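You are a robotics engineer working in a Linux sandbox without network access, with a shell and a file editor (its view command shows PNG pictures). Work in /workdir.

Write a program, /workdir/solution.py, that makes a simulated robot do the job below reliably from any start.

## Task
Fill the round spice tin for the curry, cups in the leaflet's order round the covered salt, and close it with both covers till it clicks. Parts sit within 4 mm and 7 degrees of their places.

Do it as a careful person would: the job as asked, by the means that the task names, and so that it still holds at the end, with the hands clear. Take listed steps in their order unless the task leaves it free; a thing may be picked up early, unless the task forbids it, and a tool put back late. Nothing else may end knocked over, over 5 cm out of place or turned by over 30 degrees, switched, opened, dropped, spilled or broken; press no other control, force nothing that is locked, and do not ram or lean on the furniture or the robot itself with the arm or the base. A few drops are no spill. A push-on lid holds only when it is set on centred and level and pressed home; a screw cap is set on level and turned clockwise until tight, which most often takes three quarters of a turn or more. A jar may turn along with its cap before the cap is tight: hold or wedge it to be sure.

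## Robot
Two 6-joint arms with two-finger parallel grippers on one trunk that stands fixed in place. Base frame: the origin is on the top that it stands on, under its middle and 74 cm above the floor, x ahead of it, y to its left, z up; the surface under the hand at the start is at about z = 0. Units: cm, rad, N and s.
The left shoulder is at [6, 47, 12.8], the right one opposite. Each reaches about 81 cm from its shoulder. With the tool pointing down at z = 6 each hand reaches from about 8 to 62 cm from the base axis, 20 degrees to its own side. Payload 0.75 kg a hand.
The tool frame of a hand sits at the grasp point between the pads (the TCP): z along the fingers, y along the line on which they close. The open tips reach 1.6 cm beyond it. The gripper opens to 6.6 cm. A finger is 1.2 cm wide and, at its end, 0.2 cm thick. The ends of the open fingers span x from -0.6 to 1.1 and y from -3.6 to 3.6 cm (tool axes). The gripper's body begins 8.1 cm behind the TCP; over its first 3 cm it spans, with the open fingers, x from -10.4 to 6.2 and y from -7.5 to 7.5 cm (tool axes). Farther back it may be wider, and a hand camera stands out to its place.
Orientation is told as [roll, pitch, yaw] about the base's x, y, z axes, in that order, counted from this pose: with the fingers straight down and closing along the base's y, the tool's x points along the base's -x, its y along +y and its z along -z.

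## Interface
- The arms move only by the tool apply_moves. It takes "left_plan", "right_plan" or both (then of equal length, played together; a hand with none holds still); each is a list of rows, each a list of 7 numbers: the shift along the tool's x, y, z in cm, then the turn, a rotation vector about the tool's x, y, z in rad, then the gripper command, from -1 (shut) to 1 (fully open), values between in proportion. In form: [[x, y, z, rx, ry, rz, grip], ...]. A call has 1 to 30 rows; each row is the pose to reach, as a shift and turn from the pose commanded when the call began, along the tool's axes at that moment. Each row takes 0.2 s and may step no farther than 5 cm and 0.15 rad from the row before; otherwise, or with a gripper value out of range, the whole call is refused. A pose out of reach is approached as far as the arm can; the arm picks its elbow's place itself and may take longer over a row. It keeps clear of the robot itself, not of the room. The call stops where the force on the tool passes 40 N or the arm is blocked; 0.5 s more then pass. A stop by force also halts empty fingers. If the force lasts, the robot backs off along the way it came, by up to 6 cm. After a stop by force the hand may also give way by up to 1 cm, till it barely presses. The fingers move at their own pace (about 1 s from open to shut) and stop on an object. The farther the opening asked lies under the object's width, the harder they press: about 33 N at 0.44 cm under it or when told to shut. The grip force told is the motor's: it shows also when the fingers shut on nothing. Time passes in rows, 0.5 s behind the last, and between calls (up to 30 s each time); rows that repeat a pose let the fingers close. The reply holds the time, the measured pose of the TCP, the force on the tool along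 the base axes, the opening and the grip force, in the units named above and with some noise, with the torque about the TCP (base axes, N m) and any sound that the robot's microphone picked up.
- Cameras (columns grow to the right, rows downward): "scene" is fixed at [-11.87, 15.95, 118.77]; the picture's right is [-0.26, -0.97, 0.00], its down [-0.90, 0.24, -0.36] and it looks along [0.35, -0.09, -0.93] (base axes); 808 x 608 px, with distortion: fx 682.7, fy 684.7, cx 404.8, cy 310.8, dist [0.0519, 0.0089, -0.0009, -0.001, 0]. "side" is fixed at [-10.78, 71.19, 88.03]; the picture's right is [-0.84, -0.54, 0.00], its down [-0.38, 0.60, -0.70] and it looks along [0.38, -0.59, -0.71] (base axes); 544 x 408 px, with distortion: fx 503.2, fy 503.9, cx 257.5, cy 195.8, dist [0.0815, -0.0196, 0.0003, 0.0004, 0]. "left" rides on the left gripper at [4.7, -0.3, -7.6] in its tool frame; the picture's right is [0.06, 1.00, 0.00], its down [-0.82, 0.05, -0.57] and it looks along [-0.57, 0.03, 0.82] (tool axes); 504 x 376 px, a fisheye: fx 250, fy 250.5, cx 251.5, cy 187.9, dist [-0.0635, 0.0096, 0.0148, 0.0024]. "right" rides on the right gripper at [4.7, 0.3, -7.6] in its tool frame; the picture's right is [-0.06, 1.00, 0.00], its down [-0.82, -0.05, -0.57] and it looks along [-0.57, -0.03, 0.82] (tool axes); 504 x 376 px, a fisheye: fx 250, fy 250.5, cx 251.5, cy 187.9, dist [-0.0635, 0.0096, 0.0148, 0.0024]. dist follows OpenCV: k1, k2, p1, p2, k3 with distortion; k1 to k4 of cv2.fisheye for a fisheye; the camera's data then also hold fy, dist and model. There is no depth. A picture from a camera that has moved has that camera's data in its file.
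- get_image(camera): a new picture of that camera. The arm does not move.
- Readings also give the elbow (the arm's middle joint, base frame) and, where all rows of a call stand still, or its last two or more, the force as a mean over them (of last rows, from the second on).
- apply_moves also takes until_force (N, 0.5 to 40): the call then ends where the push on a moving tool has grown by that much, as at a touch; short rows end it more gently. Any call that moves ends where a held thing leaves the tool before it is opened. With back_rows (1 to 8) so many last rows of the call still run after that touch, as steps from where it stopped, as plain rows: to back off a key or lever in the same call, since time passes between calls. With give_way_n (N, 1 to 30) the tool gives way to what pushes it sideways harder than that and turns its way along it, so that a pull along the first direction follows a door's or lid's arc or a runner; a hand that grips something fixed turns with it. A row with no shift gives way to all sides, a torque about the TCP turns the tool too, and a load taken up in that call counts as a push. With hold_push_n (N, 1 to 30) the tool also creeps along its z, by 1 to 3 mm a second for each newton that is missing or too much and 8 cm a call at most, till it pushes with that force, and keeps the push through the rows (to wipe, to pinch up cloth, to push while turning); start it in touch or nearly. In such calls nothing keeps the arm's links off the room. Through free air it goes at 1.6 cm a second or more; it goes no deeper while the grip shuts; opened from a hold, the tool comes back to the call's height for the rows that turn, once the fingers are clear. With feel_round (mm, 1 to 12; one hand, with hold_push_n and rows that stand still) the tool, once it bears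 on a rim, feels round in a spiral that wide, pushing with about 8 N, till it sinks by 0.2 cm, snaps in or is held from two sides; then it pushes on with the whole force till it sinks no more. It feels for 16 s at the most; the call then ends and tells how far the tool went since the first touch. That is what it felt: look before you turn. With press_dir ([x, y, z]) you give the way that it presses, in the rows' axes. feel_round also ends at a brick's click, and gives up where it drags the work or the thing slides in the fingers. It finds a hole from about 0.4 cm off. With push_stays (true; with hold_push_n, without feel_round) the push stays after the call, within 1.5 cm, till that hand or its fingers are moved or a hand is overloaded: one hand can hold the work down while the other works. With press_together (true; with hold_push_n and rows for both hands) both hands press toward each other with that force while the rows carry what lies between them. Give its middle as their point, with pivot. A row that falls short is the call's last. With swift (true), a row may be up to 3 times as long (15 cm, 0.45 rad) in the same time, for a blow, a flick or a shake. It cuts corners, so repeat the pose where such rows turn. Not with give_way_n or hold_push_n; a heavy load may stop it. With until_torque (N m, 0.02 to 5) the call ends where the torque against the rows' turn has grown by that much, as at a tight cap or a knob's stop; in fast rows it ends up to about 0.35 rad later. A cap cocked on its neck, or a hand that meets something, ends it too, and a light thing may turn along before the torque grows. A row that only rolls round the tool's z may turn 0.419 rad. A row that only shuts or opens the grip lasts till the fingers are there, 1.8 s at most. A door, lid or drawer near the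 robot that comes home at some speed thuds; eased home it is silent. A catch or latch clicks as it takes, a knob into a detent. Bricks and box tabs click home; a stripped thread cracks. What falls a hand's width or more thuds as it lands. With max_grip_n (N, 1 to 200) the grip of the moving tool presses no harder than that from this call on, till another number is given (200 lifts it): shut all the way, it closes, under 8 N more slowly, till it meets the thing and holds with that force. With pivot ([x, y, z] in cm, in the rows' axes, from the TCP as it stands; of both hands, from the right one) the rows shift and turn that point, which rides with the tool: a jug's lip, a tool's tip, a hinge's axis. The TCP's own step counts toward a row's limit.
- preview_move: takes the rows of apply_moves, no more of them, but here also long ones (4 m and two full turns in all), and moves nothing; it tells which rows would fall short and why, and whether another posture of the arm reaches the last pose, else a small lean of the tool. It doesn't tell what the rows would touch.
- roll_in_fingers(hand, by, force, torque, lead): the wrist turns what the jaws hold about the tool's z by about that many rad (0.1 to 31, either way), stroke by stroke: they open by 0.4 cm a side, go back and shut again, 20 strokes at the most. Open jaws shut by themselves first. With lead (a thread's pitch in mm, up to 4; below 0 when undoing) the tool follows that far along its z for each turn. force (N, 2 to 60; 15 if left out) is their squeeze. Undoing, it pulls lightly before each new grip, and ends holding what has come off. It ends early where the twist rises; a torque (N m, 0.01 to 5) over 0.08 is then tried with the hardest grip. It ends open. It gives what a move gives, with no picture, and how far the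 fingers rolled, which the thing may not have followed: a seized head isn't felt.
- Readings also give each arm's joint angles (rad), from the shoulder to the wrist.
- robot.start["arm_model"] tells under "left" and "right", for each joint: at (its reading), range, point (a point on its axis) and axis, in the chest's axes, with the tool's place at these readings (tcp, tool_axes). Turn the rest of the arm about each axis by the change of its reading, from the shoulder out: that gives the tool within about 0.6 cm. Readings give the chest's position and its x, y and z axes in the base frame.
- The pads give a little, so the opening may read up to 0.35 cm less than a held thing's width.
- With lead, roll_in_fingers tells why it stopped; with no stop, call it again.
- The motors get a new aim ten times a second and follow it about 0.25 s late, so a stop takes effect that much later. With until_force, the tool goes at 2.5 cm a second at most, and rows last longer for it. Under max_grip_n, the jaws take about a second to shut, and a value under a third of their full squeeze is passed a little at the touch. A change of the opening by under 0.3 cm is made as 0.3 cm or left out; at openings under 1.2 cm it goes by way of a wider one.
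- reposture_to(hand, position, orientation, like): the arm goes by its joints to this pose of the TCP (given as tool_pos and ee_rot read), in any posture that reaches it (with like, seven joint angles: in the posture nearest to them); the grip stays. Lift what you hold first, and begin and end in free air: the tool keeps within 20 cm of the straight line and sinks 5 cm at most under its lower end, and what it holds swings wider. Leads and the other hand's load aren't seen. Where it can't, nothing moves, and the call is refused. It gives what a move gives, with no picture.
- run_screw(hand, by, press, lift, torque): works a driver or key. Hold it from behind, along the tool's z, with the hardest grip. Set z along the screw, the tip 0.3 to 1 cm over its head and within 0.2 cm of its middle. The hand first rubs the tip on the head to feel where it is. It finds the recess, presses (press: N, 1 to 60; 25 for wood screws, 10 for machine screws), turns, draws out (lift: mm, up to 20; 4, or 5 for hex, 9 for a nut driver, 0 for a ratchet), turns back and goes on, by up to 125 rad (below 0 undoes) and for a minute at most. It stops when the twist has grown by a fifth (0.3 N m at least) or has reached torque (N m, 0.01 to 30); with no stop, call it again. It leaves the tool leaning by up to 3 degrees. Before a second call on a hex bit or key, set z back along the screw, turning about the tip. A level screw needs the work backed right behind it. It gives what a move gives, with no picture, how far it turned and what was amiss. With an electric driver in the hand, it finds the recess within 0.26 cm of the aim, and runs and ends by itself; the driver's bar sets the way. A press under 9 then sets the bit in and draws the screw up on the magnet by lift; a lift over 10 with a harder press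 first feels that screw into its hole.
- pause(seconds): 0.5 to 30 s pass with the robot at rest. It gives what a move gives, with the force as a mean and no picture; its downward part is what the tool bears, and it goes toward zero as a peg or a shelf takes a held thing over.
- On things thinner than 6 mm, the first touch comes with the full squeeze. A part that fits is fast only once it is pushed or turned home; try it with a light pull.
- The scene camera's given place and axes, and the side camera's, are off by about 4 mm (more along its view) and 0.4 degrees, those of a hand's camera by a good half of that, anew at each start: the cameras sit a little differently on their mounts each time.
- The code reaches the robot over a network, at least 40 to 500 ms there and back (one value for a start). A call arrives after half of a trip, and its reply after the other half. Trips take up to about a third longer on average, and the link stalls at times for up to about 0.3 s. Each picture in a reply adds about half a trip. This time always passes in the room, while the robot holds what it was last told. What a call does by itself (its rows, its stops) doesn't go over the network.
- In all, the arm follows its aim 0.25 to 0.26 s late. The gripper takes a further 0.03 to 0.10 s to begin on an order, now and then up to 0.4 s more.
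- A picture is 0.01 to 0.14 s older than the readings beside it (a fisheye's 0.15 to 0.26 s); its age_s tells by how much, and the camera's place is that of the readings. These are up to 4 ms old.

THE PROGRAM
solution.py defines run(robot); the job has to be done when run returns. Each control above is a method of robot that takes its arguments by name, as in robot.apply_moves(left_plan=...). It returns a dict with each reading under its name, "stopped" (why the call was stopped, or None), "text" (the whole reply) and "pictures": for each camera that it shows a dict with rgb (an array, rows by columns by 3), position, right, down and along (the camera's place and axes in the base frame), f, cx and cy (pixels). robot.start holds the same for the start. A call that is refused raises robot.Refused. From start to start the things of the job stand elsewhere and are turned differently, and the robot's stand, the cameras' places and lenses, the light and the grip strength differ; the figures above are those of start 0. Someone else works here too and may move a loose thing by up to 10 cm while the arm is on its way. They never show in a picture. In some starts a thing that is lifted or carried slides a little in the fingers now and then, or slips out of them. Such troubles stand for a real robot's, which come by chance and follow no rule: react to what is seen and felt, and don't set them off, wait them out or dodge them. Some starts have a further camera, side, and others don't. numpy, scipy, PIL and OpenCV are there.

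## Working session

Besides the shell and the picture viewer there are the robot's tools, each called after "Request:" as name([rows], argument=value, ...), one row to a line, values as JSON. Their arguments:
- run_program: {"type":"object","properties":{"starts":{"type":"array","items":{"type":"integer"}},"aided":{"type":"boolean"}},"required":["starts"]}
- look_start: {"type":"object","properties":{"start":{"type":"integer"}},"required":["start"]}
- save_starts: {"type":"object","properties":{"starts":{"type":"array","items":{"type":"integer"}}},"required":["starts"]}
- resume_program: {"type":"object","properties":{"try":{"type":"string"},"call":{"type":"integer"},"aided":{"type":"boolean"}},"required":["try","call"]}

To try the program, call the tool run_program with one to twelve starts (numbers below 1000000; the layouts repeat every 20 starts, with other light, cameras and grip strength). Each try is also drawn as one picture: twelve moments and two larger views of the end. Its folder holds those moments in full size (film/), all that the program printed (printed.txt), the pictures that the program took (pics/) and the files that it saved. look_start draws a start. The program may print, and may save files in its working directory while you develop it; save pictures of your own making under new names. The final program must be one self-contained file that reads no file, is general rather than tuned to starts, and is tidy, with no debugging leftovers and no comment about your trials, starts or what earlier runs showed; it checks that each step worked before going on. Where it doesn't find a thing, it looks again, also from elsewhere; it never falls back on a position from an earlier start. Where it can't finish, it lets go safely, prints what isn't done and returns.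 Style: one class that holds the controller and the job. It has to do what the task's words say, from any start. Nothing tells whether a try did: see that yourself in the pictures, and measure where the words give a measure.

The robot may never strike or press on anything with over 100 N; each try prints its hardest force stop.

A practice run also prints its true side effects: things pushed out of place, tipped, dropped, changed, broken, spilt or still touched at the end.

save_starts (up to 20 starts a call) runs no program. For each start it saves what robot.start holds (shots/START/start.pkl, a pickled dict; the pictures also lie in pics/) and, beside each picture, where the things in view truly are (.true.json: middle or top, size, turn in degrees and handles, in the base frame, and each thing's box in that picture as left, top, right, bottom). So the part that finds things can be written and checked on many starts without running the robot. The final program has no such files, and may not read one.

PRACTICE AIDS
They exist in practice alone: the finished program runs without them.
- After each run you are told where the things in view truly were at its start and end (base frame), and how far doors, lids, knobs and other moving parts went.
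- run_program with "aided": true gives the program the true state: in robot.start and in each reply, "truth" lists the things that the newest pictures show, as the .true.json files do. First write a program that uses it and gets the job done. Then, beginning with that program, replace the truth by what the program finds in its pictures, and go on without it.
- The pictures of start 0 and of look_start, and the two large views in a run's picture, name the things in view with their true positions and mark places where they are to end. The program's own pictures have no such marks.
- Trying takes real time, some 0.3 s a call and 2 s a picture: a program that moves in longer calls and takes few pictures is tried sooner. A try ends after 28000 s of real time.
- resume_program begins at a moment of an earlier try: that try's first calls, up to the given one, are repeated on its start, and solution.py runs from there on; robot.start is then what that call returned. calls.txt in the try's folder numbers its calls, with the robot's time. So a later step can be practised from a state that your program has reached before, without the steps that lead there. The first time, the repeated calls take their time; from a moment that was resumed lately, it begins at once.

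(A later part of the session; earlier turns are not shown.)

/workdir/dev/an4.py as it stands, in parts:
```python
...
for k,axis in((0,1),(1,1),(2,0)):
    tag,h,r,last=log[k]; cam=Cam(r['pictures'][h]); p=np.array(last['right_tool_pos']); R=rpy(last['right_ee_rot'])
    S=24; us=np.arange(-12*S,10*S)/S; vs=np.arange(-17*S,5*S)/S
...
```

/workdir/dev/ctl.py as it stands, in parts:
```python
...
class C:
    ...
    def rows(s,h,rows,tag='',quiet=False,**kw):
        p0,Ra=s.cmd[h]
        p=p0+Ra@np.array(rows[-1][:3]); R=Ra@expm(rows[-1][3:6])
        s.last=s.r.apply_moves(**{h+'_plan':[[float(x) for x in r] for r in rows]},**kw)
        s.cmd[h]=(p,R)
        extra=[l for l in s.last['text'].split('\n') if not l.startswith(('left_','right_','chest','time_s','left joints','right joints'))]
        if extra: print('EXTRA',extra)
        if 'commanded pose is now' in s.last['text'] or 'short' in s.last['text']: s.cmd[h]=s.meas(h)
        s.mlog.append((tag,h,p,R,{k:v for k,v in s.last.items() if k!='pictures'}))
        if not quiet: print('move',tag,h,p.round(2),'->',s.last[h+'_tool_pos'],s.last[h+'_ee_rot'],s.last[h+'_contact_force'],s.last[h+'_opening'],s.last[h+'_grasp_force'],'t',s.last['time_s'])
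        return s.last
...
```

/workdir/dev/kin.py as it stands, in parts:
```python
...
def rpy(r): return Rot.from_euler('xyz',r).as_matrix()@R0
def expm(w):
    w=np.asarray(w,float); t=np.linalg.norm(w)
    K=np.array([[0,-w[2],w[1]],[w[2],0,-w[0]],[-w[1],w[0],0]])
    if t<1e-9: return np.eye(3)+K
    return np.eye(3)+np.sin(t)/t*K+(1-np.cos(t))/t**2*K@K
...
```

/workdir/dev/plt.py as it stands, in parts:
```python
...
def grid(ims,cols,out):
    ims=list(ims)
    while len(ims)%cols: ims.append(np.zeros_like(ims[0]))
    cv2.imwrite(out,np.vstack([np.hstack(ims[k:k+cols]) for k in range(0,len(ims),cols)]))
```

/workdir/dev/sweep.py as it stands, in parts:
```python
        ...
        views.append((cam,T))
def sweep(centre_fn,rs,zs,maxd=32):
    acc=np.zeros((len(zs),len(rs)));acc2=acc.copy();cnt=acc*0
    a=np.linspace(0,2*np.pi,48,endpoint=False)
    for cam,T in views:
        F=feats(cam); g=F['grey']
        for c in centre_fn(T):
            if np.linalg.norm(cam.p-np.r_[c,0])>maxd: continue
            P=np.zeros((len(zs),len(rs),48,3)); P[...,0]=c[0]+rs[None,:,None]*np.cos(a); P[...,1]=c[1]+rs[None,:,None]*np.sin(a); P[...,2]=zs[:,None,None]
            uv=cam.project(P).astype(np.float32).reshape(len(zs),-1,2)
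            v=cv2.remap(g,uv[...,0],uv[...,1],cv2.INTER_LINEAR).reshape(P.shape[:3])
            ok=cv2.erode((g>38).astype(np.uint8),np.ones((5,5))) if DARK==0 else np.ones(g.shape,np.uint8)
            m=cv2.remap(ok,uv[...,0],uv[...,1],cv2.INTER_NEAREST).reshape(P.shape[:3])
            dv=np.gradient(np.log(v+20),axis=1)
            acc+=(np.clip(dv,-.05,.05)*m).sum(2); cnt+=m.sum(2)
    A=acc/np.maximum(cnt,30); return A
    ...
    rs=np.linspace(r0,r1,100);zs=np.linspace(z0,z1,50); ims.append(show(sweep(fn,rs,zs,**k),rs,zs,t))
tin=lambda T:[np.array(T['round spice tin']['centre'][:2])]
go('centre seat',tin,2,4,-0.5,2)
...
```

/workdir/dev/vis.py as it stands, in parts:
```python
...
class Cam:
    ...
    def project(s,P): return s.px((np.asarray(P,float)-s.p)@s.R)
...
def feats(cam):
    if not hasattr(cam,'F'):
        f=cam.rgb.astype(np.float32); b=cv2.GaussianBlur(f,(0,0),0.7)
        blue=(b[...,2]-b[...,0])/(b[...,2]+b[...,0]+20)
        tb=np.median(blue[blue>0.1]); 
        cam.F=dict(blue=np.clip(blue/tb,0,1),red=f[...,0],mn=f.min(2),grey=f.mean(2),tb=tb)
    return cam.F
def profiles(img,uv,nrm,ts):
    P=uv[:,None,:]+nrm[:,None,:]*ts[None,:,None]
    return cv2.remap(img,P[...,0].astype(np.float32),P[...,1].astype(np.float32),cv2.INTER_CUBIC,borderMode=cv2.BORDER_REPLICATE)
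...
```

View /workdir/tmp/a.png

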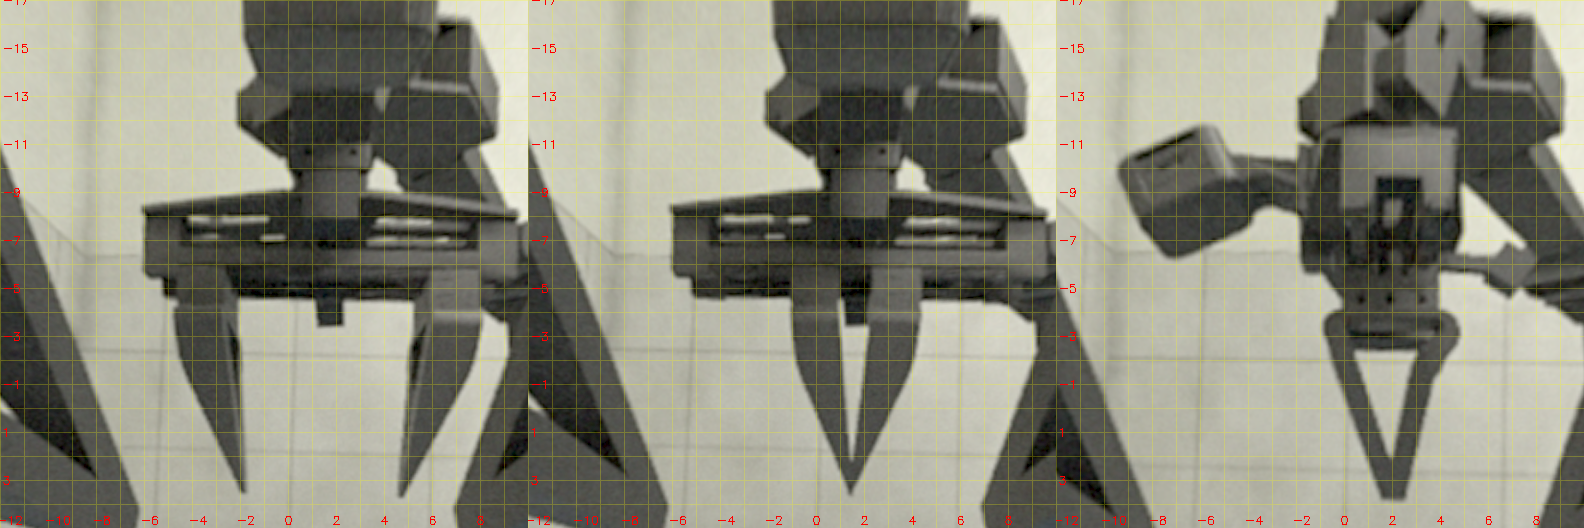

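```bash
cd /workdir
cat > dev/an5.py <<'E'
import sys,pickle; sys.path.insert(0,'dev')
from vis import *; from plt import *
ims=[]
S=60
for h in('left','right'):
  for sg in(-1,1):
    acc=[]
    for s in range(20):
        st=pickle.load(open(f'shots/{s}/start.pkl','rb')); cam=Cam(st['pictures'][h]); p=np.array(st[h+'_tool_pos']); R=rpy(st[h+'_ee_rot'])
        us=np.arange(-3*S,3*S)/S; vs=np.arange(-3*S,3*S)/S
        P=p+us[None,:,None]*R[:,0]+vs[:,None,None]*R[:,2]+sg*3.3*R[:,1]
        uv=cam.project(P).astype(np.float32); acc.append(cv2.remap(cam.rgb[...,::-1],uv[...,0],uv[...,1],cv2.INTER_CUBIC))
    for im in (np.mean([np.minimum(a,90)*2.5 for a in acc],0).astype(np.uint8),(255*(acc[3]/255.)**0.5).astype(np.uint8)):
        g=im.copy()
        for i in range(12): cv2.line(g,(i*S//2,0),(i*S//2,6*S),(0,255,255)); cv2.line(g,(0,i*S//2),(6*S,i*S//2),(0,255,255))
        im=cv2.addWeighted(im,0.75,g,0.25,0)
        for i in range(6): cv2.putText(im,str(i-3),(i*S-4,6*S-4),0,0.4,(0,0,255)); cv2.putText(im,str(i-3),(2,i*S+4),0,0.4,(0,0,255))
        ims.append(im)
grid(ims[::2]+ims[1::2],4,'tmp/a.png')
E
python3 dev/an5.py
```

```text
(no output)
```

View /workdir/tmp/a.png

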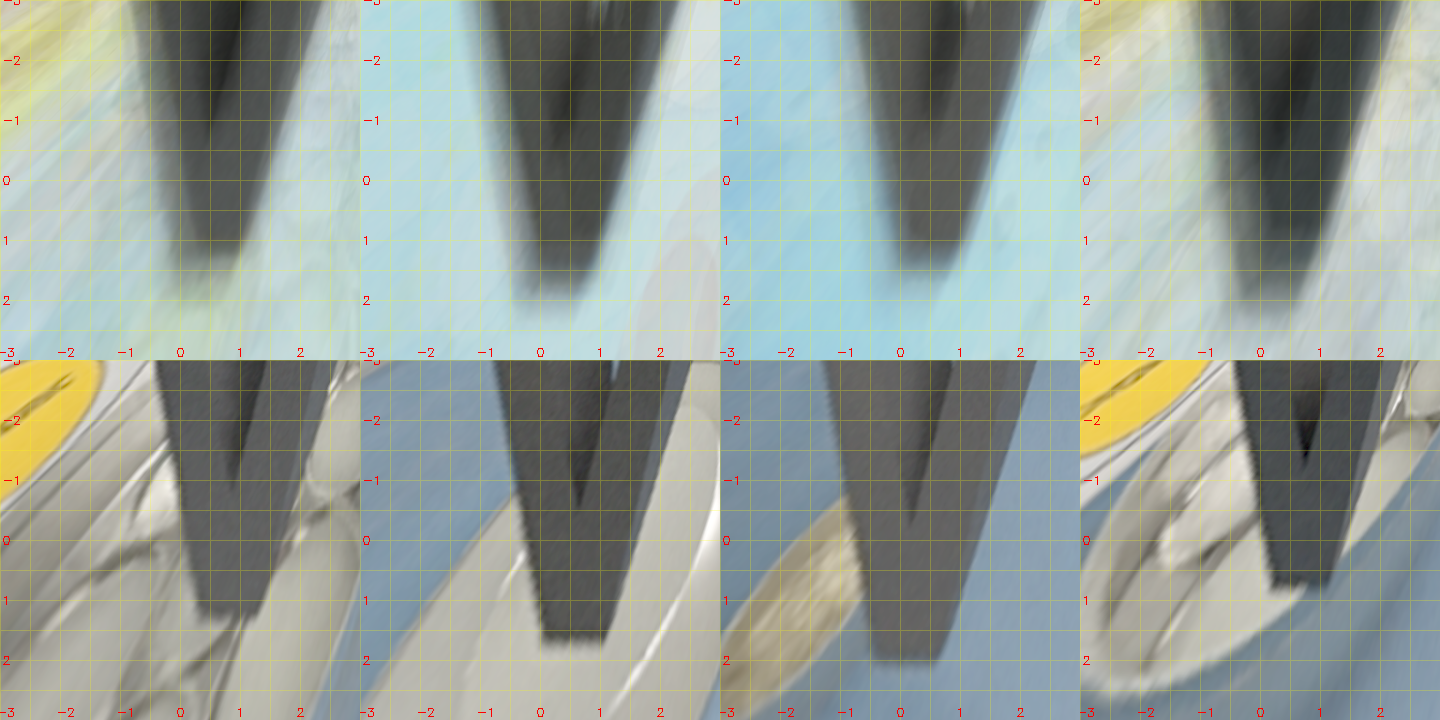

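```bash
cd /workdir; cat > dev/fing.py <<'E'
import sys,pickle; sys.path.insert(0,'dev')
from vis import *; from plt import *
from scipy.optimize import least_squares
np.set_printoptions(precision=3,suppress=True,linewidth=170)
def curves(g,half=3.3):
    xa,xb,ka,kb,ki,t0,kt,yc=g; out=[]
    s=np.linspace(0.3,3.6,12); u=np.linspace(0.2,0.8,8)
    for sg in(-1,1):
        out.append(np.c_[xa-ka*s,yc+sg*(half+ki*s),1.6-s])
        out.append(np.c_[xa+(xb-xa)*u,yc+sg*half+0*u,1.6+0*u])
        out.append(np.c_[xb+kb*s,yc+sg*(half+t0+kt*s),1.6-s])
    return out
def edges(cam,C,p,R,m,reach):
    g=np.log(cam.rgb.astype(np.float32).max(2)+15); O=[]
    for k,c in enumerate(C):
        uv=cam.project(p+(c-m)@R.T); t=np.gradient(uv,axis=0); n=np.c_[t[:,1],-t[:,0]]; n/=np.linalg.norm(n,axis=1)[:,None]
        inside=cam.project(p+(np.array([0.3,np.sign(c[0,1])*3.35,0.6])-m)@R.T)
        if ((uv-inside)*n).sum()<0: n=-n
        ts=np.arange(-reach-4,reach+4.1,0.25); pr=profiles(np.exp(g),uv,n,ts); 
        d=gaussian_filter1d(pr,3,axis=1,order=1)*4; inner=np.roll(pr,12,1)
        sc=np.where((inner<80)&(d>=np.roll(d,1,1))&(d>=np.roll(d,-1,1)),d/inner,0)[:,16:-16]; i=sc.argmax(1)+16
        O.append((uv+n*ts[i][:,None],n,sc.max(1)>0.12))
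    return [np.concatenate(x) for x in zip(*O)]
D=[]
for s in range(20):
    st=pickle.load(open(f'shots/{s}/start.pkl','rb'))
    for h in('left','right'): D.append((Cam(st['pictures'][h]),np.array(st[h+'_tool_pos']),rpy(st[h+'_ee_rot']),st[h+'_opening']/2))
g=np.array([-0.22,0.85,0.3,0.3,0.07,0.1,0.43,-0.08]); M=np.zeros((40,3))
for reach in(18,12,6,3,2):
    E=[edges(c,curves(g,hf),p,R,m,reach) for (c,p,R,hf),m in zip(D,M)]
    def r1(k,g,m):
        c,p,R,hf=D[k]; e,n,ok=E[k]; return ((c.project(p+(np.vstack(curves(g,hf))-m)@R.T)-e)*n).sum(1)*ok
    for k in range(40): M[k]=least_squares(lambda m:np.r_[r1(k,g,m),m/0.25*0.3],M[k],loss='cauchy',f_scale=max(.4,reach/4)).x
    if reach<=6:
        f=lambda x:np.r_[np.concatenate([r1(k,np.r_[x[:4],0.07,x[5],0.43,x[7]],x[8+3*k:11+3*k]) for k in range(40)]),x[8:]/0.25*0.3]
        x=least_squares(f,np.r_[g,M.ravel()],loss='cauchy',f_scale=.5,max_nfev=15).x; g=np.r_[x[:4],0.07,x[5],0.43,x[7]]; M=x[8:].reshape(-1,3)
    r=np.array([r1(k,g,M[k]) for k in range(40)])
    print(reach,g,'mean',M.mean(0),'sd',M.std(0),'rms',np.sqrt((r**2).mean()).round(2),np.median(np.abs(r)).round(2))
print(np.median(r,0).round(1)); print((np.abs(r)>1).sum(1)); print([e[2].sum() for e in E]); print(M[[0,1,4,5,36,37]]); print(np.abs(M).max(0), np.linalg.norm(M,axis=1))
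E
time python3 dev/fing.py
```

```text
18 [-0.22  0.85  0.3   0.3   0.07  0.1   0.43 -0.08] mean [ 0.062 -0.021  0.117] sd [0.163 0.127 0.203] rms 2.51 1.45
12 [-0.22  0.85  0.3   0.3   0.07  0.1   0.43 -0.08] mean [ 0.053 -0.021  0.107] sd [0.158 0.126 0.204] rms 2.4 1.35
6 [-0.14   0.818  0.305  0.197  0.07   0.388  0.43  -0.067] mean [-0.012 -0.007 -0.077] sd [0.16  0.126 0.208] rms 0.55 0.16
3 [-0.142  0.81   0.304  0.2    0.07   0.327  0.43  -0.067] mean [-0.012 -0.007 -0.084] sd [0.16  0.126 0.209] rms 0.36 0.18
2 [-0.143  0.798  0.304  0.199  0.07   0.377  0.43  -0.067] mean [-0.012 -0.007 -0.082] sd [0.16  0.126 0.208] rms 0.31 0.22
[ 0.  -0.   0.  -0.   0.  -0.  -0.  -0.  -0.   0.  -0.   0.  -0.  -0.  -0.  -0.  -0.   0.  -0.  -0.   0.  -0.  -0.  -0.  -0.1  0.  -0.  -0.1 -0.  -0.  -0.1 -0.   0.
  0.   0.   0.   0.  -0.   0.   0.   0.   0.   0.   0.  -0.  -0.  -0.  -0.   0.   0.   0.   0.   0.   0.   0.   0.   0.   0.   0.   0.   0.   0.   0.   0. ]
[0 5 0 0 1 0 3 3 1 0 0 0 1 2 0 0 0 0 0 0 0 0 1 0 1 0 0 0 1 0 1 1 1 0 0 3 0 3 1 0]
[np.int64(64), np.int64(64), np.int64(64), np.int64(62), np.int64(64), np.int64(61), np.int64(63), np.int64(64), np.int64(61), np.int64(63), np.int64(64), np.int64(64), np.int64(63), np.int64(63), np.int64(64), np.int64(63), np.int64(64), np.int64(63), np.int64(64), np.int64(64), np.int64(64), np.int64(64), np.int64(64), np.int64(63), np.int64(64), np.int64(64), np.int64(63), np.int64(63), np.int64(60), np.int64(64), np.int64(64), np.int64(59), np.int64(64), np.int64(64), np.int64(59), np.int64(64), np.int64(62), np.int64(64), np.int64(64), np.int64(60)]
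[[-0.038 -0.008  0.155]
 [-0.234  0.168 -0.064]
 [ 0.074  0.095 -0.111]
 [ 0.137  0.036 -0.383]
 [ 0.015 -0.164 -0.168]
 [-0.104 -0.019  0.311]]
[0.422 0.288 0.503] [0.16  0.295 0.143 0.299 0.164 0.408 0.301 0.305 0.113 0.44  0.493 0.2   0.29  0.187 0.104 0.402 0.278 0.142 0.19  0.342 0.113 0.557 0.197 0.294 0.253 0.339 0.082 0.339
 0.366 0.45  0.426 0.228 0.268 0.277 0.289 0.122 0.235 0.328 0.522 0.215]
real	0m25.430s
user	0m26.351s
sys	0m0.164s
```

```bash
cd /workdir
cat > dev/leaf.py <<'E'
import sys,pickle,json; sys.path.insert(0,'dev')
from vis import *; from plt import *
from scipy.optimize import least_squares
np.set_printoptions(precision=2,suppress=True,linewidth=170)
O=[];V=[]
for s in range(20):
    st=pickle.load(open(f'shots/{s}/start.pkl','rb'))
    for cn in('scene','side'):
        T=[t for t in json.load(open(f'shots/{s}/pics/000_{cn}.true.json'))['things'] if t['name']=='leaflet']
        if not T: continue
        t=T[0]; cam=Cam(st['pictures'][cn]); a=np.radians(t['yaw']+90); Rz=expm([0,0,a]); c=np.r_[t['centre'][:2],0]
        hsv=cv2.cvtColor(cam.rgb,cv2.COLOR_RGB2HSV); V.append((cam,c,Rz,cn))
        for k,(h0,h1) in enumerate(((45,75),(170,186),(17,28))):
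            m=((((hsv[...,0].astype(int)-h0)%180)<=h1-h0)&(hsv[...,1]>120)&(hsv[...,2]>45)).astype(np.uint8)
            cs=cv2.findContours(m,cv2.RETR_EXTERNAL,cv2.CHAIN_APPROX_NONE)[0]
            b=t['box']
            for q in cs:
                q=cv2.convexHull(q); M=cv2.moments(q)
                if M['m00']>450 and len(q)>8:
                    u=np.array([M['m10'],M['m01']])/M['m00']; e=cv2.fitEllipse(q)
                    if b[0]<u[0]<b[2] and b[1]<u[1]<b[3] and abs(np.pi*e[1][0]*e[1][1]/4/M['m00']-1)<0.04: O.append((k,cam,c,Rz,u))
for k in range(3):
    o=[x for x in O if x[0]==k]
    r=least_squares(lambda p:np.concatenate([cam.project(c+Rz@p)-u for _,cam,c,Rz,u in o]),[0,5,12.],loss='cauchy',f_scale=3); print(k,len(o),r.x,np.median(np.abs(r.fun)))
ims=[]
for slope in(0.62,0.72):
    S=12; us=np.arange(-24*S,24*S)/S; vs=np.arange(36*S,-3*S,-1)/S; d=np.array([slope,0,1])/np.hypot(slope,1)
    P=np.array([-9.65,0,0])+us[None,:,None]*np.array([0,-1,0])+vs[:,None,None]*d
    A=[]
    for cam,c,Rz,cn in V:
        uv=cam.project(c+P@Rz.T).astype(np.float32); A.append(cv2.remap(cam.rgb[...,::-1],uv[...,0],uv[...,1],cv2.INTER_LINEAR))
    im=np.median(A,0).astype(np.uint8)
    for i in range(-24,24,4): cv2.putText(im,str(i),((i+24)*S,39*S-3),0,0.35,(0,255,255)); cv2.line(im,((i+24)*S,38*S),((i+24)*S,39*S),(0,255,255))
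    for i in range(0,36,4): cv2.putText(im,str(i),(8,(36-i)*S),0,0.35,(0,255,255)); cv2.line(im,(0,(36-i)*S),(8,(36-i)*S),(0,255,255))
    ims.append(im)
exec(open('dev/sweep.py').read().split('def sweep')[0])
A=[]
for cam,T in views:
    t=T['round spice tin']; c=np.r_[t['centre'][:2],1.2]
    if np.linalg.norm(cam.p-c)>27: continue
    S=20; us=np.arange(-234,234)/S; P=np.stack([*np.meshgrid(us,us),np.zeros((468,468))],-1)@expm([0,0,np.radians(t['yaw'])]).T+c
    uv=cam.project(P).astype(np.float32); g=cv2.remap(feats(cam)['grey'],uv[...,0],uv[...,1],cv2.INTER_LINEAR); g[g<40]=np.nan; A.append(np.log(g))
A=np.array(A); m=np.exp(np.nanmean(A,0)); m=np.nan_to_num(m,nan=100); hp=m-cv2.GaussianBlur(m,(0,0),5)
a=np.linspace(0,2*np.pi,60)
best=max((np.mean([map_coordinates(hp,[234+S*(P_*np.sin(y+k*np.pi/3)+r*np.sin(a)),234+S*(P_*np.cos(y+k*np.pi/3)+r*np.cos(a))],order=1) for k in range(6)]),P_,r,np.degrees(y)) for P_ in np.arange(6,6.6,.025) for r in np.arange(2.9,3.25,.025) for y in np.radians([0,29,30,31]))
print(best)
ims.append(cv2.copyMakeBorder(cv2.cvtColor(np.clip(m*1.3,0,255).astype(np.uint8),cv2.COLOR_GRAY2BGR),0,0,0,108,0))
grid(ims,3,'tmp/a.png')
E
python3 dev/leaf.py 2>&1 | grep -v Warn
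```

```text
0 20 [ 1.8   7.38 19.36] 1.0876877119608253
1 27 [-0.45  0.21 15.88] 1.1969828818016026
2 24 [-6.72  7.3   5.4 ] 1.4968639010646996
(np.float32(7.2881823), np.float64(6.300000000000004), np.float64(3.0499999999999994), np.float64(29.999999999999996))
```

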